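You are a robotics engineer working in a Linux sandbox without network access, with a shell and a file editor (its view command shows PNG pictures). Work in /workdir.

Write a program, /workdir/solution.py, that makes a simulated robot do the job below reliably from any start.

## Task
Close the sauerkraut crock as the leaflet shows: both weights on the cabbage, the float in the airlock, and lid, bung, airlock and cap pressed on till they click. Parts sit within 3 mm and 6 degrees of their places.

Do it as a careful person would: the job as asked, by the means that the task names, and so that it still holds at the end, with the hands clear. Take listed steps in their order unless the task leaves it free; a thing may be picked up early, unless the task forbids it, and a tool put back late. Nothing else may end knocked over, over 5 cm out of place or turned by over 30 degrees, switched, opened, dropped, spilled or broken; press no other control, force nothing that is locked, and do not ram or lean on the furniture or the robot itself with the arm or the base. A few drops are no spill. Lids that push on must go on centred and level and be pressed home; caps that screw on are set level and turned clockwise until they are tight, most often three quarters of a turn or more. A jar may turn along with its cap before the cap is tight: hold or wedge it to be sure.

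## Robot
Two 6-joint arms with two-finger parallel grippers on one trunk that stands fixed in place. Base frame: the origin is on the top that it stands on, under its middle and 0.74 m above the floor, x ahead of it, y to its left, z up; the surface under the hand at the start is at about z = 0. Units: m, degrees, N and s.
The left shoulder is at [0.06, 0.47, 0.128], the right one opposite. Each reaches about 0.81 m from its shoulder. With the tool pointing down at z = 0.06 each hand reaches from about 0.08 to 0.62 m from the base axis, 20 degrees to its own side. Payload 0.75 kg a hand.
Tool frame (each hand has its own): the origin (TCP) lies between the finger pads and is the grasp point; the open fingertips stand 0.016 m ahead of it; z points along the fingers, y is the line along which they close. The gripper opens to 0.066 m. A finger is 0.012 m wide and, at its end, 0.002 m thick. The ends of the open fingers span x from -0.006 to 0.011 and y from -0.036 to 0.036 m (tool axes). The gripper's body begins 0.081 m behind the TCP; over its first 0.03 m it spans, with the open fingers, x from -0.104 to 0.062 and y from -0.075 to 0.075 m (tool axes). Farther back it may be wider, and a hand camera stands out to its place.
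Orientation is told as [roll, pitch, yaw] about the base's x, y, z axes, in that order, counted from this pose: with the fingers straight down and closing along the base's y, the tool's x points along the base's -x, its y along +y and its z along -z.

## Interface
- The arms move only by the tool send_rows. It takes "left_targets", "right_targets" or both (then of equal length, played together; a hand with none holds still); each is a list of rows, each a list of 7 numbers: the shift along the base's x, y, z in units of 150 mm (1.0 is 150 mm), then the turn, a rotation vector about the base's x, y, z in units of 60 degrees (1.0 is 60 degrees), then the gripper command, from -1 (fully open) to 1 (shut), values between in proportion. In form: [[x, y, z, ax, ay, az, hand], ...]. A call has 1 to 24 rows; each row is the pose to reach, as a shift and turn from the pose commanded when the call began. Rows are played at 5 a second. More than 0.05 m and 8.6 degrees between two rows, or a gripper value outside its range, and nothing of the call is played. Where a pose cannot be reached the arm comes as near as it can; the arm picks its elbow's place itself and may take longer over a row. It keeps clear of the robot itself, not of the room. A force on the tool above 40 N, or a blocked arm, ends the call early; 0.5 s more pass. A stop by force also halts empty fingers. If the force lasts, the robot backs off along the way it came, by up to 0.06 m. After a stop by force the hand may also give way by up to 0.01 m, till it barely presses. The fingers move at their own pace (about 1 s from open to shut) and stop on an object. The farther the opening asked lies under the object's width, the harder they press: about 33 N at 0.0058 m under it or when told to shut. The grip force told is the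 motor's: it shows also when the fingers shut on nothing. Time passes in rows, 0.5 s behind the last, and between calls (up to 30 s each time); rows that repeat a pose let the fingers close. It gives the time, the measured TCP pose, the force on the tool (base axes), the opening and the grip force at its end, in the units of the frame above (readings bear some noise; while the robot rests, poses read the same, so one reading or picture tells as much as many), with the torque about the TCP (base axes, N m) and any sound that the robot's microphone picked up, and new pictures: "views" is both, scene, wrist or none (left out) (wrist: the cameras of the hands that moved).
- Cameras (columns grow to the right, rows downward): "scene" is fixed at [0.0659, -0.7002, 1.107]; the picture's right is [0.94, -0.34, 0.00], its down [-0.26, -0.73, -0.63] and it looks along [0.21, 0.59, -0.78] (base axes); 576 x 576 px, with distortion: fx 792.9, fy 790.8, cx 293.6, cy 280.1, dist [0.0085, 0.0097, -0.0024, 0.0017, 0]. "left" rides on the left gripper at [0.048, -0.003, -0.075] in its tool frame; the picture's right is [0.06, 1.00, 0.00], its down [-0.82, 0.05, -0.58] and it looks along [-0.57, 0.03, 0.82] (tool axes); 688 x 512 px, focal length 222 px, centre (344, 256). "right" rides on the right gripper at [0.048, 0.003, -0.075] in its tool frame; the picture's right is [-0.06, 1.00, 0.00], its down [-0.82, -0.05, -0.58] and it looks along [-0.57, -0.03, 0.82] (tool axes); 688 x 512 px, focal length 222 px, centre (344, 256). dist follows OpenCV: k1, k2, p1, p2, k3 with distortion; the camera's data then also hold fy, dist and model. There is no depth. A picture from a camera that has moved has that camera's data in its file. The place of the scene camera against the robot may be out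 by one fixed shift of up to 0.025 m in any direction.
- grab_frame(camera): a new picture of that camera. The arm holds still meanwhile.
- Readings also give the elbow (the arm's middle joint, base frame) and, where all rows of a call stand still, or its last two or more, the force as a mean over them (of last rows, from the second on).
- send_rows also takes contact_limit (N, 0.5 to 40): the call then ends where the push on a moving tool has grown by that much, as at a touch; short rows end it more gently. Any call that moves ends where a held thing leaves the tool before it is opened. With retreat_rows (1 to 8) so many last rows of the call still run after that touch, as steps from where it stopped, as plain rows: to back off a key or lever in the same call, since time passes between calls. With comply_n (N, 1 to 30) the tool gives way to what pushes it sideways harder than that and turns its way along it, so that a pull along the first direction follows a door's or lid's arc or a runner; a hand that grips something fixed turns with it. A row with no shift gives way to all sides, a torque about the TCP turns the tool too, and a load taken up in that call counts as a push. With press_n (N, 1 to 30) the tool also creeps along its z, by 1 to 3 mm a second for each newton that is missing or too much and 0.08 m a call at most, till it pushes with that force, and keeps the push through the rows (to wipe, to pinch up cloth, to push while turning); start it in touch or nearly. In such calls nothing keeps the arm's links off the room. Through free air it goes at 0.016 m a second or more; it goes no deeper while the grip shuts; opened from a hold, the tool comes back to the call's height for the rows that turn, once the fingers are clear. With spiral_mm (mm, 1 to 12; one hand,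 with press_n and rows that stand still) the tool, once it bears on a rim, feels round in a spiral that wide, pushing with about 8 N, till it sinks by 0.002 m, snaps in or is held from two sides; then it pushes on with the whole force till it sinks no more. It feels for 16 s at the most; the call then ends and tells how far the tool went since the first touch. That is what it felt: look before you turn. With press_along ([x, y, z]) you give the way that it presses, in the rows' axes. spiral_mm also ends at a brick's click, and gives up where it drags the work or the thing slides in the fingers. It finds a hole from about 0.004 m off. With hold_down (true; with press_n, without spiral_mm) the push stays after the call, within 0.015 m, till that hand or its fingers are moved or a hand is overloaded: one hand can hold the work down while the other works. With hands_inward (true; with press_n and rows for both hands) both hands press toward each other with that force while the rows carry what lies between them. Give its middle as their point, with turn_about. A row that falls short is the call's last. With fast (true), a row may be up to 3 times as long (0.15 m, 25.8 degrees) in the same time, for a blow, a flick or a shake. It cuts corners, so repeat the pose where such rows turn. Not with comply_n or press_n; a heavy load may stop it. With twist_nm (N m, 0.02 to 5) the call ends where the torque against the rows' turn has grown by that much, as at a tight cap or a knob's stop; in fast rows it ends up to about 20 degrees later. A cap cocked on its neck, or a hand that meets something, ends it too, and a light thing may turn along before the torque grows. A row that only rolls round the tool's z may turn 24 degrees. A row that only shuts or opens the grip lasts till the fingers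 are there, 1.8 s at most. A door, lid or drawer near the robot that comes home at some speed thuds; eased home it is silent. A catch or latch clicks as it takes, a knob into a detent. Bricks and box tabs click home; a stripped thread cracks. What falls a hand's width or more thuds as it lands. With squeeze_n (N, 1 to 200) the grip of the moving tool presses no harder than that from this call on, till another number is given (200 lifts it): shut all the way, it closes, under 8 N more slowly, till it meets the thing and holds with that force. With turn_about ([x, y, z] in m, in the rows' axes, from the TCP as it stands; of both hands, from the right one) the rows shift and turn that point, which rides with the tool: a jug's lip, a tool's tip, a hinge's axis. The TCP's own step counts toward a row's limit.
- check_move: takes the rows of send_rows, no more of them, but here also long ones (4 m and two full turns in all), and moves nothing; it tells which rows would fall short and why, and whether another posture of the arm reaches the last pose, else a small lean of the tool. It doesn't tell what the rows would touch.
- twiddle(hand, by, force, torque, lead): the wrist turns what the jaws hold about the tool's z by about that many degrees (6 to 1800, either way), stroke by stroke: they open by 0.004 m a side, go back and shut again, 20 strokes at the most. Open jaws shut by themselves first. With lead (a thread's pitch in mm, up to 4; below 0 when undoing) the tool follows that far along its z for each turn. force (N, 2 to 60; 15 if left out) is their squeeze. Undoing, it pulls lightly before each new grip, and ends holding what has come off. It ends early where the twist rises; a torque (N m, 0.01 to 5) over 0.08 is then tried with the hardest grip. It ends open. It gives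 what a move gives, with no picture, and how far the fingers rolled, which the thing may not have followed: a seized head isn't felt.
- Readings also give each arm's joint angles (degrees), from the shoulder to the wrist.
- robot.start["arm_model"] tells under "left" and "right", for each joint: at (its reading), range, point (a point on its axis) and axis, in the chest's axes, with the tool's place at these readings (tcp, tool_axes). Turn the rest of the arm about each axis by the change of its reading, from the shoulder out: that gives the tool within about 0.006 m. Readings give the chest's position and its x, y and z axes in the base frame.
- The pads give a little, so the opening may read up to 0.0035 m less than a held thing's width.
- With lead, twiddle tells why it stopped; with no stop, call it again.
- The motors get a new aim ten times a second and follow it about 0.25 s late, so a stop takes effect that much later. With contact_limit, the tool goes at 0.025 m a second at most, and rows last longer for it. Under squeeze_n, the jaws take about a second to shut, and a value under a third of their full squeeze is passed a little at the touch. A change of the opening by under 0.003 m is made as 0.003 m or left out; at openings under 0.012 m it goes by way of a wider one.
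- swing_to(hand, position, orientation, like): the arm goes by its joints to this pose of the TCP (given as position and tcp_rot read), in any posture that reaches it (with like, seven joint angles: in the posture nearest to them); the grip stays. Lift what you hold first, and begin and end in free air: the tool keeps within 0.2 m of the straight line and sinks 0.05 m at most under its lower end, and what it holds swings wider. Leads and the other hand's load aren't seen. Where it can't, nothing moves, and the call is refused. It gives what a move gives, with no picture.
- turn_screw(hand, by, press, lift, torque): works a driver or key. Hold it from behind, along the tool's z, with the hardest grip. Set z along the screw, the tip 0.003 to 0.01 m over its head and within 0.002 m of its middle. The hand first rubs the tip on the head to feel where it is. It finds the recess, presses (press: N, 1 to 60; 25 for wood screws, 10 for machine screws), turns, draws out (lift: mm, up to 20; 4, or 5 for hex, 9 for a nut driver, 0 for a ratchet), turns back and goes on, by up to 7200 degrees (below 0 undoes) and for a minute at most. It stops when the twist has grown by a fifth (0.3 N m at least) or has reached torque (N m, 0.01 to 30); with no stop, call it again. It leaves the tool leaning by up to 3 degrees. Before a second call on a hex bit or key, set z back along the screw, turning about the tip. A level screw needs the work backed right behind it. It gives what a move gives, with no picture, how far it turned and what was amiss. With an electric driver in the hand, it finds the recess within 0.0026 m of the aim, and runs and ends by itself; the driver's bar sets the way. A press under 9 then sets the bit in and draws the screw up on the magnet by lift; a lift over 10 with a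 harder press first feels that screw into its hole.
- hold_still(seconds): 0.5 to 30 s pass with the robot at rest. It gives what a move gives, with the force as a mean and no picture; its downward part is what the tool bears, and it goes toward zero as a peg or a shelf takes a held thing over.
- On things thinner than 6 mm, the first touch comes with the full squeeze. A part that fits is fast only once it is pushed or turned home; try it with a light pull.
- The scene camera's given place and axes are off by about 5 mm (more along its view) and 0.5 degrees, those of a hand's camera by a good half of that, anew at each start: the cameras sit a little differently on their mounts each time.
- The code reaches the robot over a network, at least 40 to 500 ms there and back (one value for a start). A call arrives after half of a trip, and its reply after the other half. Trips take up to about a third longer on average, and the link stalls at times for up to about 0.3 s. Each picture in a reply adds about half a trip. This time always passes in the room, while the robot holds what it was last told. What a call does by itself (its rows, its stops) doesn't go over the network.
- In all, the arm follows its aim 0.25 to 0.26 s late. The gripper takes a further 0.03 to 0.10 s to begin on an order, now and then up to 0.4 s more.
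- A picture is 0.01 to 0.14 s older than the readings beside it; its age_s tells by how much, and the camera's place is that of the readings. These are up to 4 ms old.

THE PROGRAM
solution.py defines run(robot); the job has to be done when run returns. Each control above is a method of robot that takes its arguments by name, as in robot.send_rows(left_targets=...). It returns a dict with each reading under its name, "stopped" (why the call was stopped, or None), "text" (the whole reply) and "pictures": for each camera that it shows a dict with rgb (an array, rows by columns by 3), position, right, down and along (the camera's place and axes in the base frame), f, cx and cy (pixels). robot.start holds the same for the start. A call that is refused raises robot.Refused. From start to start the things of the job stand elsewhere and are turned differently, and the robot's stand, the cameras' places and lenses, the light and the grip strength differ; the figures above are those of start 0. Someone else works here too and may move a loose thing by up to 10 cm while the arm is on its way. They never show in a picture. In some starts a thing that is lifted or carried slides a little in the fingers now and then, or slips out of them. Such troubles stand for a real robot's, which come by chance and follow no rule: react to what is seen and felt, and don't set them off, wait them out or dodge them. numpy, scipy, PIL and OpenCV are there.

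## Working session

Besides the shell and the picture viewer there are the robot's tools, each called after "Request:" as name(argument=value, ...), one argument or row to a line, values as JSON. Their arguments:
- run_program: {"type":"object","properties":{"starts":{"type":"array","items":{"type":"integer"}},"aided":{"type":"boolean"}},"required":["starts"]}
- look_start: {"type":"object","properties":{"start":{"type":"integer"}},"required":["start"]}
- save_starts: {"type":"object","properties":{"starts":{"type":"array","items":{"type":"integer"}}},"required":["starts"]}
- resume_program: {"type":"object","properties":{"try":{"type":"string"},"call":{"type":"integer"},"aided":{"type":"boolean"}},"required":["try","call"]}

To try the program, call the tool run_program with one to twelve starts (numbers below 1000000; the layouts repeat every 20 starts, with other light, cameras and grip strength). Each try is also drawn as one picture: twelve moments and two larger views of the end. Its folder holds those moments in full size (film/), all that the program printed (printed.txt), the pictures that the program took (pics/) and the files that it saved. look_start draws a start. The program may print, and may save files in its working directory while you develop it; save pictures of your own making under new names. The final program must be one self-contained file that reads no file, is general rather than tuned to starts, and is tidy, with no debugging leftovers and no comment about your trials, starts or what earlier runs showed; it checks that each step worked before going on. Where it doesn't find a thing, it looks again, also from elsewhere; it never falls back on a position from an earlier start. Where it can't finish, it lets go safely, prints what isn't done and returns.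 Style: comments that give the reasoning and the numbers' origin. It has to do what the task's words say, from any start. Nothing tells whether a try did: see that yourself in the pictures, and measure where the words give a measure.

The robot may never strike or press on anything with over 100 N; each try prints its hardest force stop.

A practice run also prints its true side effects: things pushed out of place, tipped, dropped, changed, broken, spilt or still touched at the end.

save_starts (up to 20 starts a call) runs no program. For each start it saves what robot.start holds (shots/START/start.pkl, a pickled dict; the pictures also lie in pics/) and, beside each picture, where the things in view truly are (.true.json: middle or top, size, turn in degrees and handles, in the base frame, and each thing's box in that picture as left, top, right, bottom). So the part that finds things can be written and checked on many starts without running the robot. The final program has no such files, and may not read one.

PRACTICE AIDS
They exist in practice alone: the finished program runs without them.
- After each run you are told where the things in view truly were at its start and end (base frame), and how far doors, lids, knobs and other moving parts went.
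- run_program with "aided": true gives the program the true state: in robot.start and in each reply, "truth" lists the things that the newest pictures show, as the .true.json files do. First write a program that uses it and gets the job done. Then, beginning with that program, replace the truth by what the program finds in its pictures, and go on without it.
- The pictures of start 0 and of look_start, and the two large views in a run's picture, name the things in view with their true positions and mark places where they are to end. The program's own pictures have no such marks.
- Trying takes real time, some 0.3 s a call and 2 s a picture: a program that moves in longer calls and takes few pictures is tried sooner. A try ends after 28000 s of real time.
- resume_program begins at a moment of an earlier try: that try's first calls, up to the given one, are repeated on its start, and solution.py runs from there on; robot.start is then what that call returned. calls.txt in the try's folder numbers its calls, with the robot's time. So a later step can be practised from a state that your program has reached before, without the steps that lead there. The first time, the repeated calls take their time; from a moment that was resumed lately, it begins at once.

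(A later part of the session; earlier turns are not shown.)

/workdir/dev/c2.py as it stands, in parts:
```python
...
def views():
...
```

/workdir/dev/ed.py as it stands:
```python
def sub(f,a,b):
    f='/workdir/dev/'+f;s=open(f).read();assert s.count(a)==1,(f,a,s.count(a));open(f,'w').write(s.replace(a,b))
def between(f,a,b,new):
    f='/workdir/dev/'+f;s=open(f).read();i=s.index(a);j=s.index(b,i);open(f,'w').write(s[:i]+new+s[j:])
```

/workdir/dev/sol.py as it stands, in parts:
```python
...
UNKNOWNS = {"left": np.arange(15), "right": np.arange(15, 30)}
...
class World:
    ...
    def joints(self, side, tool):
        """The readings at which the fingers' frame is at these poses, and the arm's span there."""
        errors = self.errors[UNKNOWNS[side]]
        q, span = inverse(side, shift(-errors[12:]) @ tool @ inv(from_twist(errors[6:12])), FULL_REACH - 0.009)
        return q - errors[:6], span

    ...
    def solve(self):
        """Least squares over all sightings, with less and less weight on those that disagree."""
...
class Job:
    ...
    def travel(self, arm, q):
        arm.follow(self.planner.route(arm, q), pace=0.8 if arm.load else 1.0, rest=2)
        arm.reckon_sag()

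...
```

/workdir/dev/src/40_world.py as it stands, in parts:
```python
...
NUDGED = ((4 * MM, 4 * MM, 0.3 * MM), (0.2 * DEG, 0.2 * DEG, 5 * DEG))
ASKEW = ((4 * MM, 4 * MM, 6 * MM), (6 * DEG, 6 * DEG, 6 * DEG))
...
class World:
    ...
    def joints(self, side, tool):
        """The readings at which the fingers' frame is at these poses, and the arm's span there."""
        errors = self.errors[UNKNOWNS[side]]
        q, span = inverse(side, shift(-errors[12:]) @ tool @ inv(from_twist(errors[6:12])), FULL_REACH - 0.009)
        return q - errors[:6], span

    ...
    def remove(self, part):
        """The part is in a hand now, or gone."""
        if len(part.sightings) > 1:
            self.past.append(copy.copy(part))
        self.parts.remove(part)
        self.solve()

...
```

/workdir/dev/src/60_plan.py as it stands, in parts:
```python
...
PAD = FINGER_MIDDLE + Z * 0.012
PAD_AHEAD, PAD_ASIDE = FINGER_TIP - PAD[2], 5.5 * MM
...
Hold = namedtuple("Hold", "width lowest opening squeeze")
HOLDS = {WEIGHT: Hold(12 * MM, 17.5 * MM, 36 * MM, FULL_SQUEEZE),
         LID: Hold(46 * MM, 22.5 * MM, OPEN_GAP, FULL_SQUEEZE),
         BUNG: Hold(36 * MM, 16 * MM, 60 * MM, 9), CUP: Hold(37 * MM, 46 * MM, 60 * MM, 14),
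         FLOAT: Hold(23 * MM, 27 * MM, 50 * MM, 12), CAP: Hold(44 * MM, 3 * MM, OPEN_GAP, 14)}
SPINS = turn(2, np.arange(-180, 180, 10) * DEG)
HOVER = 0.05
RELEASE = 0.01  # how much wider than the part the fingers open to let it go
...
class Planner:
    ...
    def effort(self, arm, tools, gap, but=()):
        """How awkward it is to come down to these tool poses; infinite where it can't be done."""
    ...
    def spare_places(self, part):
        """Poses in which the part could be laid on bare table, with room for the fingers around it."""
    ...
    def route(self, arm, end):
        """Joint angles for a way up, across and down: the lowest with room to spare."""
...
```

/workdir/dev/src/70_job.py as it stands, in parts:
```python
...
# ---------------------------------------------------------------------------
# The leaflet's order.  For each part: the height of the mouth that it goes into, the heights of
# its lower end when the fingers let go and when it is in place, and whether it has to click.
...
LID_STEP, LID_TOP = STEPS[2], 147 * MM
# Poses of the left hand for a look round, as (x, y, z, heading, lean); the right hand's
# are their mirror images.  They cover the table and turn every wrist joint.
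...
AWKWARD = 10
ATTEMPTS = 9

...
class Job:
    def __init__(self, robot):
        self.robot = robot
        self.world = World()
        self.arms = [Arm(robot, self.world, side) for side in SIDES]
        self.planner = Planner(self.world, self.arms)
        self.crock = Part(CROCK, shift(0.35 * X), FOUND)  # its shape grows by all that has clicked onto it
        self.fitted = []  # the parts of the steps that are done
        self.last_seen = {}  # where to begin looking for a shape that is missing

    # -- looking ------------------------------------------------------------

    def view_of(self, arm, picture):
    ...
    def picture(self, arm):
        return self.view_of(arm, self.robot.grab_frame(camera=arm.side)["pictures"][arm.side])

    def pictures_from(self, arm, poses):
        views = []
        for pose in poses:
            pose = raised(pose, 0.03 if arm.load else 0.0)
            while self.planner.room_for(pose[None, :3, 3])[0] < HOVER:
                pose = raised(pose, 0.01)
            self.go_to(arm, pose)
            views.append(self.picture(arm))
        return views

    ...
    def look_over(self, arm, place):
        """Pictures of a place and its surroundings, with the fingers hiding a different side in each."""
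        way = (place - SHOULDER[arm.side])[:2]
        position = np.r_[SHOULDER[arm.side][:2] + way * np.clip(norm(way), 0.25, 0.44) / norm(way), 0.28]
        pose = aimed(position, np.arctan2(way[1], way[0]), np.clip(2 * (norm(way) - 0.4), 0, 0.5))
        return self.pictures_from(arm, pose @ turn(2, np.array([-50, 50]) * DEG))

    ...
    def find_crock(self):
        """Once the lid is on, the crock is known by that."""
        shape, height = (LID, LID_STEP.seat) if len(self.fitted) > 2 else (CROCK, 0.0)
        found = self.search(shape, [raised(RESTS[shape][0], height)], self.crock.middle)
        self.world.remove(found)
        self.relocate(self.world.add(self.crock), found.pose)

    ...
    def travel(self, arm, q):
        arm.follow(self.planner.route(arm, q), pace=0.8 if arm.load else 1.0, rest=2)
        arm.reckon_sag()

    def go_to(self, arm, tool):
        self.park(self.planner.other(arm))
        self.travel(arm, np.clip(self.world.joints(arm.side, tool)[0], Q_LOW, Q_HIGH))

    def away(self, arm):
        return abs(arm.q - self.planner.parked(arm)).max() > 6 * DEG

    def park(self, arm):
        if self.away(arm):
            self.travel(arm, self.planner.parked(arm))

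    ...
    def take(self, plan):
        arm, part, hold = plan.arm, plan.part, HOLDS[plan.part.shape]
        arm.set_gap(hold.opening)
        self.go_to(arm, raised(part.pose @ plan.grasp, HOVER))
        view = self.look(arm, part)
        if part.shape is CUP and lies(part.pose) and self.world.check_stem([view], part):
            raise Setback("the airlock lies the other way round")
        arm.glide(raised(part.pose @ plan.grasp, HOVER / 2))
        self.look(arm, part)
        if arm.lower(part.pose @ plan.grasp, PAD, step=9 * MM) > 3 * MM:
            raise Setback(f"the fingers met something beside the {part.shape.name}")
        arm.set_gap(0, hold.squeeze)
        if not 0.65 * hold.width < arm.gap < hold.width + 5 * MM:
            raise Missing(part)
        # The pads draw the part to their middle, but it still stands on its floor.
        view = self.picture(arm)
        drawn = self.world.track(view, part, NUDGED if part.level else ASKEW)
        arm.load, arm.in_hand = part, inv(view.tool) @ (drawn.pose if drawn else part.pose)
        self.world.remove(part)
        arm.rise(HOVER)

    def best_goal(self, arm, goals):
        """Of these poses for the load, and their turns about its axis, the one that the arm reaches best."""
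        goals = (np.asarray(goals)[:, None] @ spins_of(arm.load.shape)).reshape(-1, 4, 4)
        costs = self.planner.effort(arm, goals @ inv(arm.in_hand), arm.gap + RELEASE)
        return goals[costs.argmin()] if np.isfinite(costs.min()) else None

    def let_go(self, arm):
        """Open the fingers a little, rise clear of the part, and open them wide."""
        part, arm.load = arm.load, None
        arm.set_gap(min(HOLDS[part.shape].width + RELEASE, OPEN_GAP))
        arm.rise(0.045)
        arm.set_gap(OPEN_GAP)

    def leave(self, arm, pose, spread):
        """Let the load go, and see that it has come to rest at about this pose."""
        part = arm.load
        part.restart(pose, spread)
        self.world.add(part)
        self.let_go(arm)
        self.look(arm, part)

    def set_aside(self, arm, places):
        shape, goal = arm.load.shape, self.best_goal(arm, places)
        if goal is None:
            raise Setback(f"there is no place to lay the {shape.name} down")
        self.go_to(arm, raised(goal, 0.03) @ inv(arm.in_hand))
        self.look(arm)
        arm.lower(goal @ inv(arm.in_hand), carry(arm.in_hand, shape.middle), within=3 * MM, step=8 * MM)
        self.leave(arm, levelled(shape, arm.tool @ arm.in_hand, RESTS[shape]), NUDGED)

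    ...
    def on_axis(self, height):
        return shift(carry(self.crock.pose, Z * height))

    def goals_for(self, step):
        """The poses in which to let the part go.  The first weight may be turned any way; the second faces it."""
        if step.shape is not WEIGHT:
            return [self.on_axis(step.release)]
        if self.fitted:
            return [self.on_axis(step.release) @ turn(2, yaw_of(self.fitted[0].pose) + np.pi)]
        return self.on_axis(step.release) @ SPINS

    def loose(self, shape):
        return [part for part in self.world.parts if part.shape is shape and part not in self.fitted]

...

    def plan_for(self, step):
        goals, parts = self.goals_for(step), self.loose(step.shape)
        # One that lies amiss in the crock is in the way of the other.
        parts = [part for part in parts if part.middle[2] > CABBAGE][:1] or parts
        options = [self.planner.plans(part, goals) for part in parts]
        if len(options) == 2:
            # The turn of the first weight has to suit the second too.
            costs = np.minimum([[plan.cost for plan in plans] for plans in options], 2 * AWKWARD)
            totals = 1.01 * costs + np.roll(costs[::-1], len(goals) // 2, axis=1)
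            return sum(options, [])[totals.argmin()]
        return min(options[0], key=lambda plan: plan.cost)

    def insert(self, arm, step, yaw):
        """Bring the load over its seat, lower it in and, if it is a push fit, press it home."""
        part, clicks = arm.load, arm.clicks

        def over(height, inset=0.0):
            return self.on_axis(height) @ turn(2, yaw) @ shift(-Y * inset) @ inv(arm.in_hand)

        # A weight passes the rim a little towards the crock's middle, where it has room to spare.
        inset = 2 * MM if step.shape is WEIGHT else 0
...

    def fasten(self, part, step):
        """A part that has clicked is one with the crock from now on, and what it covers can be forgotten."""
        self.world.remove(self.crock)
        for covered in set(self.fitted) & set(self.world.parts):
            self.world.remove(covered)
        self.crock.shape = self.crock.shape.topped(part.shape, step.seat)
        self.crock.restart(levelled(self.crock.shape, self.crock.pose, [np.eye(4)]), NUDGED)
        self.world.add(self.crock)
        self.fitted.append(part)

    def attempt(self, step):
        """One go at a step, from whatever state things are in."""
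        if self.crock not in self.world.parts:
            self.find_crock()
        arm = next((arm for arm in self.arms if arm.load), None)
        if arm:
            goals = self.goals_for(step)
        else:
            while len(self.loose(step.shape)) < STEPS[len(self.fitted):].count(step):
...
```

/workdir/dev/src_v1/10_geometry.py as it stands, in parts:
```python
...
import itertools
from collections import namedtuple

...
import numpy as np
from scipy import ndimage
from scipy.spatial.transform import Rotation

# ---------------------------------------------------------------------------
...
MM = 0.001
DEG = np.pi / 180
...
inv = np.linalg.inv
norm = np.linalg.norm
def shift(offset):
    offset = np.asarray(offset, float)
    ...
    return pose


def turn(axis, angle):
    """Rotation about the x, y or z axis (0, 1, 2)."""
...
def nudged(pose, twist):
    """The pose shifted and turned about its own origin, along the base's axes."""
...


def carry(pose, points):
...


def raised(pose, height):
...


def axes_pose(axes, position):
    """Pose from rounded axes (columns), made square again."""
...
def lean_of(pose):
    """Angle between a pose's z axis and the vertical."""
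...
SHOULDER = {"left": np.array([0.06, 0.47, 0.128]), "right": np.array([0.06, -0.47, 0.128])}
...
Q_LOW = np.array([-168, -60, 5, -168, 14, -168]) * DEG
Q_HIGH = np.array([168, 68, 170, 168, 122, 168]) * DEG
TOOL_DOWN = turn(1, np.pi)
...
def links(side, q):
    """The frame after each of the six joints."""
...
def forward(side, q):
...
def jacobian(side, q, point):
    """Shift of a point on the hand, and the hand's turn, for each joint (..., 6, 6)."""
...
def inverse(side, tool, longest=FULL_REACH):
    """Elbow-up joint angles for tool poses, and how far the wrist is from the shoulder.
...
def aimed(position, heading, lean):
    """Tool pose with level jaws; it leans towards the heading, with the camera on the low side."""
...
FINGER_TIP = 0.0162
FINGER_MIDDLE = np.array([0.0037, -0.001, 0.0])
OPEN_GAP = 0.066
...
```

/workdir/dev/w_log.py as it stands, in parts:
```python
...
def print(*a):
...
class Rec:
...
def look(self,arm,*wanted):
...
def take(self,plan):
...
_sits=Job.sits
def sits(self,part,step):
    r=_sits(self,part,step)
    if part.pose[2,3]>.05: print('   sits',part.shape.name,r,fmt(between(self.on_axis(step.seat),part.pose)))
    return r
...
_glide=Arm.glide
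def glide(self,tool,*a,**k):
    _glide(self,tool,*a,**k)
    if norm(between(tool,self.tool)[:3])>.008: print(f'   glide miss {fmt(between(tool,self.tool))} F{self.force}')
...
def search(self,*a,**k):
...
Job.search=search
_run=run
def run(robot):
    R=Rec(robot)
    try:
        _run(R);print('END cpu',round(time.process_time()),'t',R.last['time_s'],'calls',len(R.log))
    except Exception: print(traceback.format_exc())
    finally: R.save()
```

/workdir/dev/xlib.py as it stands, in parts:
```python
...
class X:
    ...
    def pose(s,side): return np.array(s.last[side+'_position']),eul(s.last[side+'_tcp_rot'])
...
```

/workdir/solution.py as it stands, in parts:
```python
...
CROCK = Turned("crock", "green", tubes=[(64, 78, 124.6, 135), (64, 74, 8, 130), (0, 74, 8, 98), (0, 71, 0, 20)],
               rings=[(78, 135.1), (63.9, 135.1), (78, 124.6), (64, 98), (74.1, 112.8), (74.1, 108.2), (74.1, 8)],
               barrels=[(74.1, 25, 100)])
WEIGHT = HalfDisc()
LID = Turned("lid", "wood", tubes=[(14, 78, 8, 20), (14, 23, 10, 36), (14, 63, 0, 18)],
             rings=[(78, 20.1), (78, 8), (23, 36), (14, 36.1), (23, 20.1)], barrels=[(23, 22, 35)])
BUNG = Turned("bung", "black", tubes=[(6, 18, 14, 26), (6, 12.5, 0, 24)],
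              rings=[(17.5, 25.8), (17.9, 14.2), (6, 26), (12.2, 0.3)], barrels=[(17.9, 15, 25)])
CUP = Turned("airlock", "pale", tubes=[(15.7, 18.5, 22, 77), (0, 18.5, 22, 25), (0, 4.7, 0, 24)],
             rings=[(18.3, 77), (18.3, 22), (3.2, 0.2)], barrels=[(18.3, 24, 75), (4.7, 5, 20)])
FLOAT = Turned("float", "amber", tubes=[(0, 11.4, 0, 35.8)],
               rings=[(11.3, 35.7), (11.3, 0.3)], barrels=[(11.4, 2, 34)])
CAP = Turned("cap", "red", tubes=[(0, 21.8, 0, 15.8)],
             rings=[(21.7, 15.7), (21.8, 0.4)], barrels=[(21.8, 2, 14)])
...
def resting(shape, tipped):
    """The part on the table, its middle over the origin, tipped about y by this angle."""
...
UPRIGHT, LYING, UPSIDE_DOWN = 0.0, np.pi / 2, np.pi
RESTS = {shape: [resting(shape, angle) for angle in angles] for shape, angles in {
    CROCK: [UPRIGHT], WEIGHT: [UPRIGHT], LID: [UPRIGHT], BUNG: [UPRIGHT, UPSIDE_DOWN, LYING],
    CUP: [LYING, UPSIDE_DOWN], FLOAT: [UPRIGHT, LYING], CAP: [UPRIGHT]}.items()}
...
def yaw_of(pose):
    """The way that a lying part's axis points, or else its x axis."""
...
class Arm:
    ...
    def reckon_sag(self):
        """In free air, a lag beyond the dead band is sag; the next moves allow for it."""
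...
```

```bash
cd /workdir/dev; rm -rf src_v2; cp -r src src_v2; cat > src/50_arm.py <<'E'


# ---------------------------------------------------------------------------
# Moving.
# ---------------------------------------------------------------------------
class Setback(Exception):
    """A step went wrong in a way that another attempt may mend."""


# The longest row: a little under the interface's 0.05 m and 8.6 degrees.
ROW = np.array([0.042, 7.2 * DEG])
ROW_UNITS = np.repeat([0.15, 60 * DEG], 3)
# N m for each radian that a joint is held back from its aim, from the torque readings under a push.
STIFFNESS = np.array([60, 230, 250, 22, 80, 12])
FULL_SQUEEZE = 200  # the interface's number for no limit
FORCE_STOP = 40  # N at which the robot ends a call
# What counts as the same miss in a fine move: sideways, in height, in tilt and in turn.
FINE = np.array([0.3 * MM, 0.3 * MM, MM, DEG, DEG, 0.5 * DEG])


def dead_band(q):
    """How far friction lets each joint rest behind its aim: half the motion lost when it turns back.

    The shoulder's grows with its load, that is with the wrist's reach.  The wrist joints run freely."""
    reach = norm(links("left", q)[3][..., :2, 3] - SHOULDER["left"][:2], axis=-1)
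    return (np.array([0.26, 0.05, 0.45, 0, 0, 0]) + 1.45 * reach[..., None] * np.eye(6)[1]) * DEG


def length_of(twist):
    """How far a twist shifts, and how far it turns."""
    return np.stack([norm(twist[..., :3], axis=-1), norm(twist[..., 3:], axis=-1)], -1)


def densely(path, step):
    """Joint angles along straight legs through the path, at most a step apart."""
    legs = [np.linspace(start, end, 2 + int(abs(end - start).max() / step))[1:] for start, end in zip(path, path[1:])]
    return np.vstack([path[0], *legs])


class Arm:
    def __init__(self, robot, world, side):
        self.robot, self.world, self.side = robot, world, side
        self.offsets = []  # of the camera's reading from the tool's, which has a small fixed error
        self.read(robot.start)
        self.aim = self.q  # the joint angles that the motors are aiming at
        self.lead = np.zeros(6)  # how far friction keeps them behind that, by the way that they last moved
        self.grip = -1.0
        self.load = None  # the part in the fingers
        self.in_hand = None  # its pose in the tool frame
        self.clicks = 0

    def read(self, reply):
        turned = Rotation.from_euler("xyz", reply[self.side + "_tcp_rot"], degrees=True).as_matrix()
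        self.reading = axes_pose(turned, reply[self.side + "_position"]) @ TOOL_DOWN
        offset = np.median(self.offsets, axis=0) if self.offsets else np.zeros(6)
        self.q = inverse(self.side, nudged(self.reading, offset))[0]
        self.gap = reply[self.side + "_finger_gap"]
        self.force = np.array(reply[self.side + "_force"])

    @property
    def tool(self):
        return self.world.tool(self.side, self.q)

    def send(self, aims, **options):
        """Play joint aims as rows.  Returns why the robot stopped early, if it did."""
        for first in range(0, len(aims), 24):
            batch = np.array(aims[first:first + 24])
            rows = between(forward(self.side, self.aim), forward(self.side, batch)) / ROW_UNITS
            rows = np.c_[rows, np.full(len(rows), self.grip)]
            try:
                reply = self.robot.send_rows(**{self.side + "_targets": rows.tolist()}, views="none", **options)
            except self.robot.Refused as refusal:
                raise Setback(f"a move of the {self.side} arm was refused: {refusal}") from refusal
            self.read(reply)
            self.clicks += "snap" in reply["text"] or "click" in reply["text"]
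            for aim, band in zip(batch, dead_band(batch)):
                self.aim, self.lead = aim, np.clip(self.lead + aim - self.aim, -band, band)
            # After a stop, or a row that fell short, the robot counts from where the tool is.
            if reply["stopped"] or "out of reach" in reply["text"]:
                self.aim, self.lead = self.q, np.zeros(6)
                return reply["stopped"]
        return None

    def follow(self, path, pace=1.0, rest=1):
        """Move through free air along a path of joint angles, easing in and out, at this share of the top speed."""
        path = densely([self.q, *path], 0.25 * DEG)
        leads = [self.lead]
        for step, band in zip(np.diff(path, axis=0), dead_band(path[1:])):
            leads.append(np.clip(leads[-1] + 5 * step, -band, band))
        aims = np.vstack([self.aim, (path + leads)[1:]])
        poses = forward(self.side, aims)
        progress = np.r_[0, np.cumsum((length_of(between(poses[:-1], poses[1:])) / ROW).max(1) + 1e-9)]
        share = np.linspace(0, 1, 2 + int(1.5 * progress[-1] / pace))[1:]
        marks = np.r_[3 * share**2 - 2 * share**3, np.ones(rest)] * progress[-1]
        stopped = self.send(np.stack([np.interp(marks, progress, joint) for joint in aims.T], 1))
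        if stopped:
            raise Setback(f"the {self.side} arm was stopped: {stopped}")
        # What lag there is beyond the dead band is sag; counting from here allows for it.
        self.aim = self.q + self.lead

    def glide(self, tool, pace=0.3):
        """Move straight to a pose through free air; it lands within some millimetres."""
        step = between(self.tool, tool)
        shares = np.linspace(0, 1, 2 + int((length_of(step) / [0.01, 3 * DEG]).max()))[1:]
        path = self.world.joints(self.side, nudged(self.tool, np.outer(shares, step)))[0]
        self.follow(np.clip(path, Q_LOW - 5 * DEG, Q_HIGH + 3 * DEG), pace)

    def rise(self, height):
        self.glide(raised(self.tool, height))

    def levers(self, spot):
        return jacobian(self.side, self.q + self.world.errors[UNKNOWNS[self.side]][:6], carry(self.tool, spot))

    def lower(self, tool, spot, within=MM, step=7 * MM):
        """Come down to a pose in short steps, with a spot of the tool frame kept right over its place.

        The three big joints stick by millimetres whenever they turn back, so each keeps to its way
        unless it is far out, and the wrist mends the rest.  It ends early where the hand stops
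        following, at about 10 N.  Returns how high the spot still is."""
        stalls, behind = 0, 0.0
        for _ in range(8 + int(length_of(between(self.tool, tool))[0] / step)):
            miss = between(self.tool @ shift(spot), tool @ shift(spot))
            height, aside, levers = -miss[2], norm(miss[:2]), self.levers(spot)
            if (aside < within and height < MM) or (stalls > 1 and behind > min(9 * MM, 2 * height)):
                break
            way = np.linalg.solve(levers, miss)
            far = abs(way) > (0.3 if height > 9 * MM else 0.9) * DEG
            lead = np.sign(np.where(far | (self.lead == 0), way, self.lead)) * dead_band(self.q)
            # Less than the whole rest is asked for, since a joint that breaks loose adds to it.
            drop = min(step, height if height < 3 * MM else 0.7 * height)
            if aside > within + 0.2 * height or (lead * self.lead < 0).any():
                drop = min(drop, 0.2 * height)
            wanted = np.r_[0.8 * miss[:2], -drop, 0.5 * miss[3:]]
            change = lsq_linear(np.vstack([levers / FINE[:, None], np.eye(6) / (4 * DEG)]), np.r_[wanted / FINE, 0 * FINE],
                                (np.where(lead > 0, 0, -4 * DEG), np.where(lead < 0, 0, 4 * DEG))).x
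            if self.send([self.aim + change + lead - self.lead] * 3):
                break
            asked, sunk = -levers[2] @ change, height + between(self.tool @ shift(spot), tool @ shift(spot))[2]
            behind = max(0, behind + asked - sunk)
            stalls = stalls + 1 if sunk < 0.3 * asked or asked < 0.5 * MM < behind else 0
        return -between(self.tool @ shift(spot), tool @ shift(spot))[2]

    def press(self, spot, travel, shove=False):
        """Push straight down at a spot, harder and harder, until something clicks.  Returns whether it did.

        Each joint's aim runs ahead by just what makes it bear its share, so the hand neither
        tips nor pushes sideways.  The push ends if the spot sinks by more than this travel.
        The force reading includes friction, so the robot's stop can come too soon for a stiff
        fit; a shove adds the last 15 N in a single row, which the stop is too slow to prevent."""
        clicks, start, height = self.clicks, self.aim, carry(self.tool, spot)[2]
        down = np.linalg.solve(self.levers(spot), -np.eye(6)[2])
        per_newton = -self.levers(spot)[2] / STIFFNESS
        stopped, sunk = None, 0.0
        for force in np.arange(5, 60, 4):
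            aim = start + sunk * down + force * per_newton
            stopped = self.send([(self.aim + aim) / 2, aim, aim])
            sunk = np.clip(height - carry(self.tool, spot)[2], sunk, sunk + 6 * MM)
            if stopped or self.clicks > clicks or sunk > travel:
                break
            if norm(self.force) > FORCE_STOP - 6:
                stopped = self.send([aim + 15 * per_newton] * 3) if shove else None
                break
        if not stopped:
            self.send(np.linspace(self.aim, start + sunk * down, 7)[1:])
        return self.clicks > clicks

    def set_gap(self, gap, squeeze=FULL_SQUEEZE):
        """Open or shut the fingers to this gap; at 0 they grip with the squeeze given."""
        self.grip = float(np.clip(1 - 2 * gap / OPEN_GAP, -1, 1))
        self.send([self.aim] * 5, squeeze_n=squeeze)
E
python3 - <<'E'
from ed import *
sub('src/10_geometry.py','from scipy import ndimage\n','from scipy import ndimage\nfrom scipy.optimize import lsq_linear\n')
E
grep -h -B1 -A3 "out of reach" ../runs/01[0-6]*/printed.txt | cut -c1-420 | head -30
```

```text
[129] t232 look r True gap 45.3 | held lid err[-1.5 -2.  -0.4] tilt 0.1/0 sup 0.89 slid [0. 0. 0.]mm [ 0.1 -0.1  0. ]deg
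  [130] send_rows: None ['right hand out of reach, approached as far as the arm can: row 20 (row 20: the arm is stretched; short by 0.01 m and 0.0 degrees)']
[132] t239 look r False gap 45.3 | crock err[ 0.5 -2.7 -0.1] tilt 0.0/0 | held lid err[-0.4 -2.7 -0. ] tilt 1.2/1 sup 0.97 slid [-0. -0. -0.]mm [-0.1  0.  -0. ]deg
   lower False from [-11.  -24.3  94.6] via [ -7.4 -17.4 103.1] [ -4.9 -11.9 102.4] [ -2.9  -6.5 102.5] [ -0.2  -1.  101.7] [ 1.8  3.  83.4] [-0.1  0.6 83.7] [-0.4 -0.7 78.1] [-1.8 -2.2 73.4] [ 0.2  0.9 72.9] [-0.2 -0.3 66. ] [ 0.5  0.  59.6] [-0.7  0.2 54.1] [ 0.  -0.6 48.5] [-1.3 -2.9 42.5] [-1.9 -0.4 50.9] ang [ 0.8 -0.4  0.6] F[-5.4 -8.6 -6.5]
[148] t258 look r False gap 45.3 | crock err[ 0.5 -2.7 -0.1] tilt 0.0/0 | held lid err[ 0.6 -3.   0.3] tilt 0.8/1 sup 0.92 slid [ 0. -0. -0.]mm [-0. -0.  0.]deg
--
[121] t227 look r gap 45.1 | held lid err[-3.6  0.2  0.3] tilt 1.3/1 sup 1.00 slid [ 0. -0. -0.]mm [ 0. -0.  0.]deg
  [123] send_rows: None ['right hand out of reach, approached as far as the arm can: row 19 (row 19: the arm is stretched; short by 0.006 m and 3.0 degrees)']
the right arm was stopped: out of reach
[126] t240 look r gap 45.1 | held lid err[-3.9 -0.5  0.7] tilt 6.6/7 sup 0.97 slid [-0.  0. -0.]mm [-0.1 -0.1 -0. ]deg
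[128] t242 look r gap 45.1 | crock err[-2.8 -0.5 -0.4] tilt 0.2/0 sup 0.99 | held lid err[-3.1 -0.5  0.9] tilt 1.0/1 sup 0.99 slid [-0.  0. -0.]mm [-0.  0. -0.]deg
[130] t246 look r gap 45.1 | held lid err[-3.   0.  -0.3] tilt 1.6/2 sup 0.98 slid [-0.  0.  0.]mm [0. 0. 0.]deg
--
== take airlock left 5.8 lean 8 at [498. 171.  19.] to [338.  85. 153.]
  [223] send_rows: None ['left hand out of reach, approached as far as the arm can: row 11 (row 11: the arm is stretched; short by 0.003 m and 4.0 degrees)']
the left arm was stopped: out of reach
== take airlock left 5.8 lean 8 at [498. 171.  19.] to [338.  85. 153.]
[229] t412 look l gap 59.8 | airlock err[-1.8 -0.3  0.5] tilt 90.1/90 sup 0.97
[231] t414 look l gap 59.8 | airlock err[-1.8 -0.3  0.5] tilt 90.1/90 sup 0.95
--
[91] t189 look r gap 13.5 | held weight err[-5.7  1.5 -0.9] tilt 1.3/2 sup 0.96 slid [-0.1 -0.1 -0. ]mm [-0.  -0.  -0.1]deg
  [93] send_rows: None ['right hand out of reach, approached as far as the arm can: row 6 (row 6: the arm is stretched; short by 0.003 m and 3.0 degrees)']
the right arm was stopped: out of reach
[96] t199 look r gap 13.5 | held weight err[-6.   2.5 -1.3] tilt 5.4/5 sup 0.98 slid [-0.1  0.   0. ]mm [ 0.   0.  -0.1]deg
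[100] t212 look r gap 13.5 | crock err[-4.9  1.7 -0.1] tilt 0.3/0 sup 0.93 | held weight err[-6.   0.8 -2.6] tilt 5.1/5 sup 0.85 slid [-0.  -0.1 -0. ]mm [-0.  -0.1 -0.2]deg
   lower -0.1 from [-5.4 -2.7 26.3] via [-0.9  0.2 25.9] [-0.6 -1.9 18.4] [-0.  -0.6  7.7] [ 0.1 -0.6 -0.1] ang [-0.1 -0.2 -0.3] F[ 4.3 14.5  0.6]
```

```bash
cd /workdir/dev; cat > j4.py <<'E'
from j1 import *
import os
def rd(rep,s): return axes_pose(Rotation.from_euler("xyz", rep[s+"_tcp_rot"], degrees=True).as_matrix(),rep[s+'_position'])@TOOL_DOWN
for f in sorted(glob.glob('/workdir/runs/01[0-6]*/log.pkl')):
    L=pickle.load(open(f,'rb'))
    for i,(n,kw,rep) in enumerate(L):
        if n=='send_rows' and 'out of reach' in rep['text']:
            s='left' if 'left_targets' in kw else 'right';rows=np.array(kw[s+'_targets'])
            prev=[l[2] for l in L[:i] if s+'_position' in l[2]][-1];p0=rd(prev,s);p1=rd(rep,s)
            d=[length_of(between(nudged(p0,r[:6]*ROW_UNITS),p1)) for r in rows]
            print(f[14:24],i,len(rows),[l for l in rep['text'].split('\n') if 'out of reach' in l][0][50:],'dt',round(rep['time_s']-prev['time_s'],1));print('   mm',np.round(np.array(d)[:,0]*1e3).astype(int),'deg',np.round(np.array(d)[:,1]/DEG).astype(int)[-6:])
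            j=next(j for j in range(i+1,len(L)) if L[j][0]=='send_rows' and s+'_targets' in L[j][1]);r=np.array(L[j][1][s+'_targets'])[-1]
            e=between(nudged(p1,r[:6]*ROW_UNITS),rd(L[j][2],s));print('   next: miss if counted from reading',e[:3]*1e3,e[3:]/DEG)
E
python3 j4.py
```

```text
011_start4 130 24 arm can: row 20 (row 20: the arm is stretched; short by 0.01 m and 0.0 degrees) dt 5.2
   mm [324 318 308 295 280 264 247 233 222 217 218 228 208 178 148 117  86  55  26   7  22  45  66  83] deg [1 1 1 1 1 1]
   next: miss if counted from reading [  1.54   3.11 -11.77] [ -0.76   0.50   0.01]
016_start0 123 24 arm can: row 19 (row 19: the arm is stretched; short by 0.006 m and 3.0 degrees) dt 4.4
   mm [132 123 113 103  94  85  76  67  58  50  42  35  28  21  15   9   4   4   8  12  15  24  34  42] deg [4 7 8 8 8 8]
   next: miss if counted from reading [  0.10   0.00  -0.20] [  0.00   0.00   0.00]
016_start0 223 23 rm can: row 11 (row 11: the arm is stretched; short by 0.003 m and 4.0 degrees) dt 2.8
   mm [ 2  2  2  2  2  2  2  2  2  2  2  3  3  7 27 45 59 71 80 85 87 87 87] deg [16 16 16 16 16 16]
   next: miss if counted from reading [ -0.10   0.00  -0.20] [  0.06   0.08   0.01]
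016_start2 93 24 arm can: row 6 (row 6: the arm is stretched; short by 0.003 m and 3.0 degrees) dt 1.8
   mm [15 12  9  7  5  6  8 10 14 17 20 24 27 31 34 38 41 45 48 51 55 58 62 65] deg [ 76  82  87  93  98 103]
   next: miss if counted from reading [  0.00   0.80   2.40] [  0.38  -0.32  -0.18]
```

```bash
cd /workdir/dev; python3 - <<'E'
from ed import *
sub('src/50_arm.py','''            if reply["stopped"] or "out of reach" in reply["text"]:
                self.aim, self.lead = self.q, np.zeros(6)
                return reply["stopped"]
''','''            if reply["stopped"] or "out of reach" in reply["text"]:
                self.aim, self.lead = self.q, np.zeros(6)
                return reply["stopped"] or "out of reach"
''')
sub('src/40_world.py','FULL_REACH - 0.009)','FULL_REACH - 0.02)')
sub('src/60_plan.py','BUNG: Hold(36 * MM, 16 * MM, 60 * MM, 9)','BUNG: Hold(36 * MM, 18 * MM, 60 * MM, 9)')
sub('src/60_plan.py','FLOAT: Hold(23 * MM, 27 * MM, 50 * MM, 12)','FLOAT: Hold(23 * MM, 26 * MM, 50 * MM, 12)')
f='src/70_job.py'
between(f,"# The leaflet's order.","# Poses of the left hand",'''# The leaflet's order.  For each part: the height of the mouth that it goes into, and the heights of
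# its lower end when the fingers let go and when it is in place.  They follow from the parts' sizes.
# The fingers don't fit into the airlock, so they let the float go with their tips 2 mm over its rim.
# For a part that has to click, push is the gap and the height at which the fingertips can press on it:
# beside the lid's collar, around the bung's hole, just inside the airlock's rim, on top of the cap.
Step = namedtuple("Step", "shape mouth release seat push")
STEPS = [Step(shape, *np.multiply(heights, MM), push and tuple(np.multiply(push, MM))) for shape, heights, push in [
    (WEIGHT, (135, 98, 98), None), (WEIGHT, (135, 98, 98), None), (LID, (135, 127, 127), (66, 147)),
    (BUNG, (163, 149, 149), (22, 175)), (CUP, (175, 153, 153), (18, 222)), (FLOAT, (230, 206, 189), None),
    (CAP, (230, 217, 217), (12, 233))]]
LID_STEP, LID_TOP, TUBE_TOP = STEPS[2], 147 * MM, 222 * MM
# Where to try, along and across the camera's view, if a part catches on an edge.  The
# fits have 1 to 1.5 mm of play, and a picture tells the distance least well.
PROBES = np.array([(0, 0), (2.2, 0), (-2.2, 0), (0, 2.2), (0, -2.2)]) * MM
''')
sub(f,'''            self.go_to(arm, pose)
            views.append(self.picture(arm))
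''','''            self.go_to(arm, pose)
            views.append(self.picture(arm))
''')
sub(f,'np.clip(norm(way), 0.25, 0.44)','np.clip(norm(way), 0.3, 0.42)')
sub(f,'''        arm.follow(self.planner.route(arm, q), pace=0.8 if arm.load else 1.0, rest=2)
        arm.reckon_sag()
''','''        arm.follow(self.planner.route(arm, q), pace=0.8 if arm.load else 1.0, rest=2)
''')
sub(f,'''        arm.glide(raised(part.pose @ plan.grasp, HOVER / 2))
        self.look(arm, part)
        if arm.lower(part.pose @ plan.grasp, PAD, step=9 * MM) > 3 * MM:
''','''        arm.glide(raised(part.pose @ plan.grasp, 0.6 * HOVER))
        self.look(arm, part)
        if arm.lower(part.pose @ plan.grasp, PAD, step=9 * MM) > 3 * MM:
''')
sub(f,'''        arm.lower(goal @ inv(arm.in_hand), carry(arm.in_hand, shape.middle), within=3 * MM, step=8 * MM)
''','''        if arm.lower(goal @ inv(arm.in_hand), carry(arm.in_hand, shape.middle), within=4 * MM, step=9 * MM) > 5 * MM:
            raise Setback(f"the {shape.name} met something on its way down to the table")
''')
between(f,'    def sits(self','    def plan_for(','''    def sits(self, part, step, within):
        """Whether a part lies within this distance of its place, and within the task's 6 degrees less a margin."""
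        facing = step.shape is WEIGHT and self.fitted and part is not self.fitted[0]
        yaw = yaw_of(self.fitted[0].pose) + np.pi if facing else yaw_of(part.pose)
        miss = between(part.pose @ shift(part.shape.middle),
                       self.on_axis(step.seat) @ turn(2, yaw) @ shift(part.shape.middle))
        return (length_of(miss) < [within, 5 * DEG]).all()

''')
between(f,'    def insert(self','    def fasten(','''    def insert(self, arm, step, goal):
        """Bring the load over its seat, lower it in and, if it is a push fit, press it home."""
        part, clicks, release = arm.load, arm.clicks, goal[2, 3] - self.crock.pose[2, 3]

        def over(height, aside=(0, 0)):
            """The tool's pose with the load at this height, and this far off the axis along the camera's view."""
            tool = self.on_axis(height) @ turn(2, yaw_of(goal)) @ inv(arm.in_hand)
            across = tool[:3, 1] * [1, 1, 0]
            return shift(aside[0] * np.cross(across, Z) + aside[1] * across) @ tool

        wanted = [self.crock]
        if step.shape is LID:
            # The lid hides the crock once it is over it, so the last look at the crock is from beside it.
            hover = over(step.mouth + 0.04)
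            self.go_to(arm, shift(0.16 * hover[:3, 1] * np.sign(hover[:3, 1] @ (arm.tool - hover)[:3, 3])) @ hover)
            self.look(arm, wanted.pop())
        self.go_to(arm, over(step.mouth + 0.035))
        self.look(arm, *wanted)
        # A weight passes the rim a little towards the crock's middle, where it has room to spare.
        inset = shift(-2 * MM * goal[:3, 1] * (step.shape is WEIGHT))
        entered = max(release + 2.5 * MM, step.mouth - 0.012)
        for probe in PROBES:
            arm.lower(inset @ over(step.mouth + 7 * MM, probe), arm.in_hand[:3, 3], step=9 * MM)
            self.look(arm, *wanted)
            depth = step.mouth - entered - arm.lower(inset @ over(entered, probe), arm.in_hand[:3, 3])
            if depth > 3 * MM:
                break
            arm.rise(0.025)
        else:
            raise Setback(f"the {step.shape.name} keeps catching on an edge")
        short = arm.lower(over(release, probe), arm.in_hand[:3, 3], within=2 * MM if step.push else MM)
        if step.shape is FLOAT and abs(release + short - TUBE_TOP) < 4 * MM < short:
            # Its two ends look alike, but only the open one goes over the airlock's inner tube.
            arm.in_hand = arm.in_hand @ shift(FLOAT.middle) @ turn(0, np.pi) @ shift(-FLOAT.middle)
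            raise Setback("the float is upside down")
        if short > 4 * MM and not step.push:
            raise Setback(f"the {step.shape.name} doesn't go all the way in")
        if step.push and arm.clicks == clicks:
            arm.set_gap(0)
            arm.press(PAD, short + 4 * MM)
        if step.push and arm.clicks > clicks:
            self.fasten(part, step)
            self.let_go(arm)
            self.look(arm, self.crock)
        else:
            self.leave(arm, self.on_axis(step.seat) @ turn(2, yaw_of(goal)), ASKEW if step.push else NUDGED)

    def push_home(self, part, step):
        """Press on a part with the fingertips, which can push harder than the pads can hold."""
        gap, height = step.push
        leans = np.arange(-40, 41, 10) * DEG
        # A leaning finger bears with a corner of its end.
        spots = FINGER_MIDDLE + FINGER_TIP * Z + np.outer(np.sign(leans) * PAD_ASIDE, X)
        tools = self.on_axis(height) @ SPINS[:, None] @ aimed(np.zeros(3), 0, leans) @ shift(-spots)
        costs = np.array([self.planner.effort(arm, tools, gap, [self.crock, part]) for arm in self.arms])
        if not np.isfinite(costs.min()):
            raise Setback(f"neither hand can press on the {step.shape.name}")
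        side, spin, lean = np.unravel_index(costs.argmin(), costs.shape)
        arm, grip = self.arms[side], inv(self.crock.pose) @ tools[spin, lean]
        arm.set_gap(OPEN_GAP)
        self.go_to(arm, raised(self.crock.pose @ grip, 0.04))
        self.look(arm, self.crock, part)
        arm.set_gap(gap)
        clicks = arm.clicks
        short = arm.lower(self.crock.pose @ grip, spots[lean])
        if arm.clicks == clicks and short < 0.01:
            arm.press(spots[lean], short + 6 * MM, shove=True)
        if arm.clicks == clicks:
            raise Setback(f"the {step.shape.name} doesn't click")
        self.world.remove(part)
        self.fasten(part, step)
        arm.rise(0.045)
        arm.set_gap(OPEN_GAP)
        self.look(arm, self.crock)

''')
between(f,'    def attempt(self','def run(robot)','''    def find_all(self, step):
        """Make sure that the crock and the parts for this step are known."""
        if self.crock not in self.world.parts:
            self.find_crock()
        held = sum(bool(arm.load) for arm in self.arms)
        while len(self.loose(step.shape)) + held < STEPS[len(self.fitted):].count(step):
            floor = step.seat if step.shape in (WEIGHT, LID) else LID_TOP
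            rests = RESTS[step.shape] + [raised(rest, floor) for rest in RESTS[step.shape]]
            rests.append(raised(resting(step.shape, UPRIGHT), step.seat))
            self.search(step.shape, rests, self.last_seen.get(step.shape, self.crock.middle))

    def fetch(self, step):
        """Take a part for this step.  Returns the hand and the poses to let it go in, or None if it was only moved."""
        goals, plan = self.goals_for(step), self.plan_for(step)
        relay = self.planner.relay(plan.part, goals) if plan.cost > AWKWARD else plan
        if not np.isfinite(min(plan.cost, relay.cost)):
            raise Setback(f"neither hand can take the {step.shape.name} to its place")
        if relay.cost < plan.cost:
            self.take(relay)
            self.look(relay.arm)
            self.set_aside(relay.arm, [relay.goal])
        else:
            self.take(plan)
            self.chosen = plan.goal

    def attempt(self, step, tries):
        """Get one move further with a step, from whatever state things are in."""
        self.find_all(step)
        arm = next((arm for arm in self.arms if arm.load), None)
        if arm:
            self.look(arm)
            goals = [self.chosen] if step.shape is WEIGHT and not self.fitted else self.goals_for(step)
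            # A part that is held lower down than planned has to be let go that much higher up.
            lifts = np.arange(0, step.mouth - step.release - 5 * MM, 2 * MM)[:4]
            found = (self.best_goal(arm, raised(np.array(goals), lift)) for lift in lifts)
            goal = next((goal for goal in found if goal is not None), None)
            tries["insert"] += 1
            # After two goes in vain, a fresh grip may do better.
            if goal is None or tries["insert"] > 2:
                return self.set_aside(arm, self.planner.spare_places(arm.load))
            return self.insert(arm, step, goal)
        tries["insert"] = 0
        for part in self.loose(step.shape):
            if not step.push and self.sits(part, step, 2.6 * MM):
                return self.fitted.append(part)
            if step.push and self.sits(part, step, 6 * MM) and tries["push"] < 2:
                tries["push"] += 1
                return self.push_home(part, step)
        tries["push"] = 0
        return self.fetch(step)

    def recover(self, setback):
        """Note what is missing, and get the hands clear of what went wrong."""
        if isinstance(setback, Missing) and setback.part in self.world.parts:
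            self.last_seen[setback.part.shape] = setback.part.middle
            self.world.remove(setback.part)
        for arm in filter(self.away, self.arms):
            self.planner.shunned.append(arm.tool)
            arm.send([arm.aim] * 3)
            if arm.load and arm.gap < HOLDS[arm.load.shape].width / 2:
                self.last_seen[arm.load.shape], arm.load = arm.tool[:3, 3], None
            if not arm.load and arm.grip == 1:
                arm.set_gap(arm.gap + RELEASE)
            arm.rise(0.04)
            if not arm.load:
                arm.set_gap(OPEN_GAP)

    def persist(self, action, done, limit):
        """Repeat an action, recovering from its setbacks, until it is done or the limit is reached."""
        for _ in range(limit):
            if done():
                break
            try:
                if self.setback:
                    self.recover(self.setback)
                self.setback = None
                action()
            except (Setback, np.linalg.LinAlgError) as setback:
                print(f"Setback: {setback}")
                self.setback = setback
        return done()

    def withdraw(self):
        """Lay down what is still held, and park both hands."""
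        for arm in self.arms:
            if arm.load:
                self.set_aside(arm, self.planner.spare_places(arm.load))
        for arm in self.arms:
            self.park(arm)

    def work(self):
        self.persist(self.survey, lambda: self.world.parts, 3)
        for number, step in enumerate(STEPS):
            tries = Counter()
            if not self.persist(lambda: self.attempt(step, tries), lambda: len(self.fitted) > number, ATTEMPTS):
                break
        clear = self.persist(self.withdraw, lambda: not any(arm.load or self.away(arm) for arm in self.arms), 4)
        left = [step.shape.name for step in STEPS[len(self.fitted):]]
        print(f"Not done: {', '.join(left)}." if left else "The crock is closed.")
        if not clear:
            print("Not done: getting both hands empty and clear.")


''')
sub(f,'''        self.last_seen = {}  # where to begin looking for a shape that is missing
''','''        self.last_seen = {}  # where to begin looking for a shape that is missing
        self.chosen = None  # the pose that the part in hand was taken for
        self.setback = None  # the last one, until the hands are clear of it
''')
sub(f,'ATTEMPTS = 9','ATTEMPTS = 20')
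sub(f,'''"""Take a part for this step.  Returns the hand and the poses to let it go in, or None if it was only moved."""''','''"""Take a part for this step; or, where that is awkward, first lay it somewhere better."""''')
sub('src/10_geometry.py','from collections import namedtuple','from collections import Counter, namedtuple')
sub('w_log.py','''def sits(self,part,step):
    r=_sits(self,part,step)''','''def sits(self,part,step,w):
    r=_sits(self,part,step,w)''')
sub('w_log.py','''_run=run
def run(robot):
    R=Rec(robot)
    try:
        _run(R);''','''_push=Job.push_home
def push_home(self,part,step):
    print('== push',part.shape.name);builtins.print('push',part.shape.name);_push(self,part,step)
Job.push_home=push_home
_aside=Job.set_aside
def set_aside(self,arm,places):
    print('== aside',arm.load.shape.name);builtins.print('aside',arm.load.shape.name);_aside(self,arm,places)
Job.set_aside=set_aside
_insert=Job.insert
def insert(self,arm,step,goal):
    t=goal@inv(arm.in_hand);print('== insert',step.shape.name,'at',round(goal[2,3]*1e3,1),'q',np.round(self.world.joints(arm.side,t)[0]/DEG),'lean',round(lean_of(t@TOOL_DOWN)/DEG));_insert(self,arm,step,goal)
Job.insert=insert
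SNAPS=[]
def snapshot(job):
    import io
    names={id(v):k for k,v in globals().items() if isinstance(v,(Turned,HalfDisc)) or k in('FOUND','NUDGED','ASKEW')};names[id(job.robot)]='robot'
    class P(pickle.Pickler):
        def persistent_id(s,o): return names.get(id(o))
    b=io.BytesIO()
    P(b).dump(dict(world=vars(job.world)|dict(parts=[vars(p) for p in job.world.parts],past=[]),arms=[{k:(vars(v) if k=='load' and v else v) for k,v in vars(a).items() if k not in('world',)} for a in job.arms],
        crock=job.world.parts.index(job.crock) if job.crock in job.world.parts else None,fitted=[job.world.parts.index(p) if p in job.world.parts else None for p in job.fitted],shunned=job.planner.shunned))
    return b.getvalue()
_attempt=Job.attempt
def attempt(self,step,tries):
    sh=self.crock.shape;self.crock.shape=CROCK
    try: SNAPS.append((len(self.robot.log)-1,snapshot(self)))
    except Exception as e: print('   snapshot',repr(e))
    self.crock.shape=sh;return _attempt(self,step,tries)
Job.attempt=attempt
_save2=Rec.save
def save2(s): _save2(s);pickle.dump(SNAPS,open('snaps.pkl','wb'))
Rec.save=save2
_run=run
def run(robot):
    R=Rec(robot)
    try:
        _run(R);''')
E
sed -i 's/^def glide(self,tool,\*a,\*\*k):/def glide(self,tool,*a,**k):/' w_log.py; ./build.sh w_log.py; python3 -c "
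import ast;ast.parse(open('/workdir/solution.py').read())"; grep -n "reckon_sag\|FLICK\|DEAD_BAND\|line_to\|\.clicks" src/*.py
```

```text
src/50_arm.py:50:        self.clicks = 0
src/50_arm.py:75:            self.clicks += "snap" in reply["text"] or "click" in reply["text"]
src/50_arm.py:150:        clicks, start, height = self.clicks, self.aim, carry(self.tool, spot)[2]
src/50_arm.py:158:            if stopped or self.clicks > clicks or sunk > travel:
src/50_arm.py:165:        return self.clicks > clicks
src/70_job.py:301:        part, clicks, release = arm.load, arm.clicks, goal[2, 3] - self.crock.pose[2, 3]
src/70_job.py:336:        if step.push and arm.clicks == clicks:
src/70_job.py:339:        if step.push and arm.clicks > clicks:
src/70_job.py:362:        clicks = arm.clicks
src/70_job.py:364:        if arm.clicks == clicks and short < 0.01:
src/70_job.py:366:        if arm.clicks == clicks:
```

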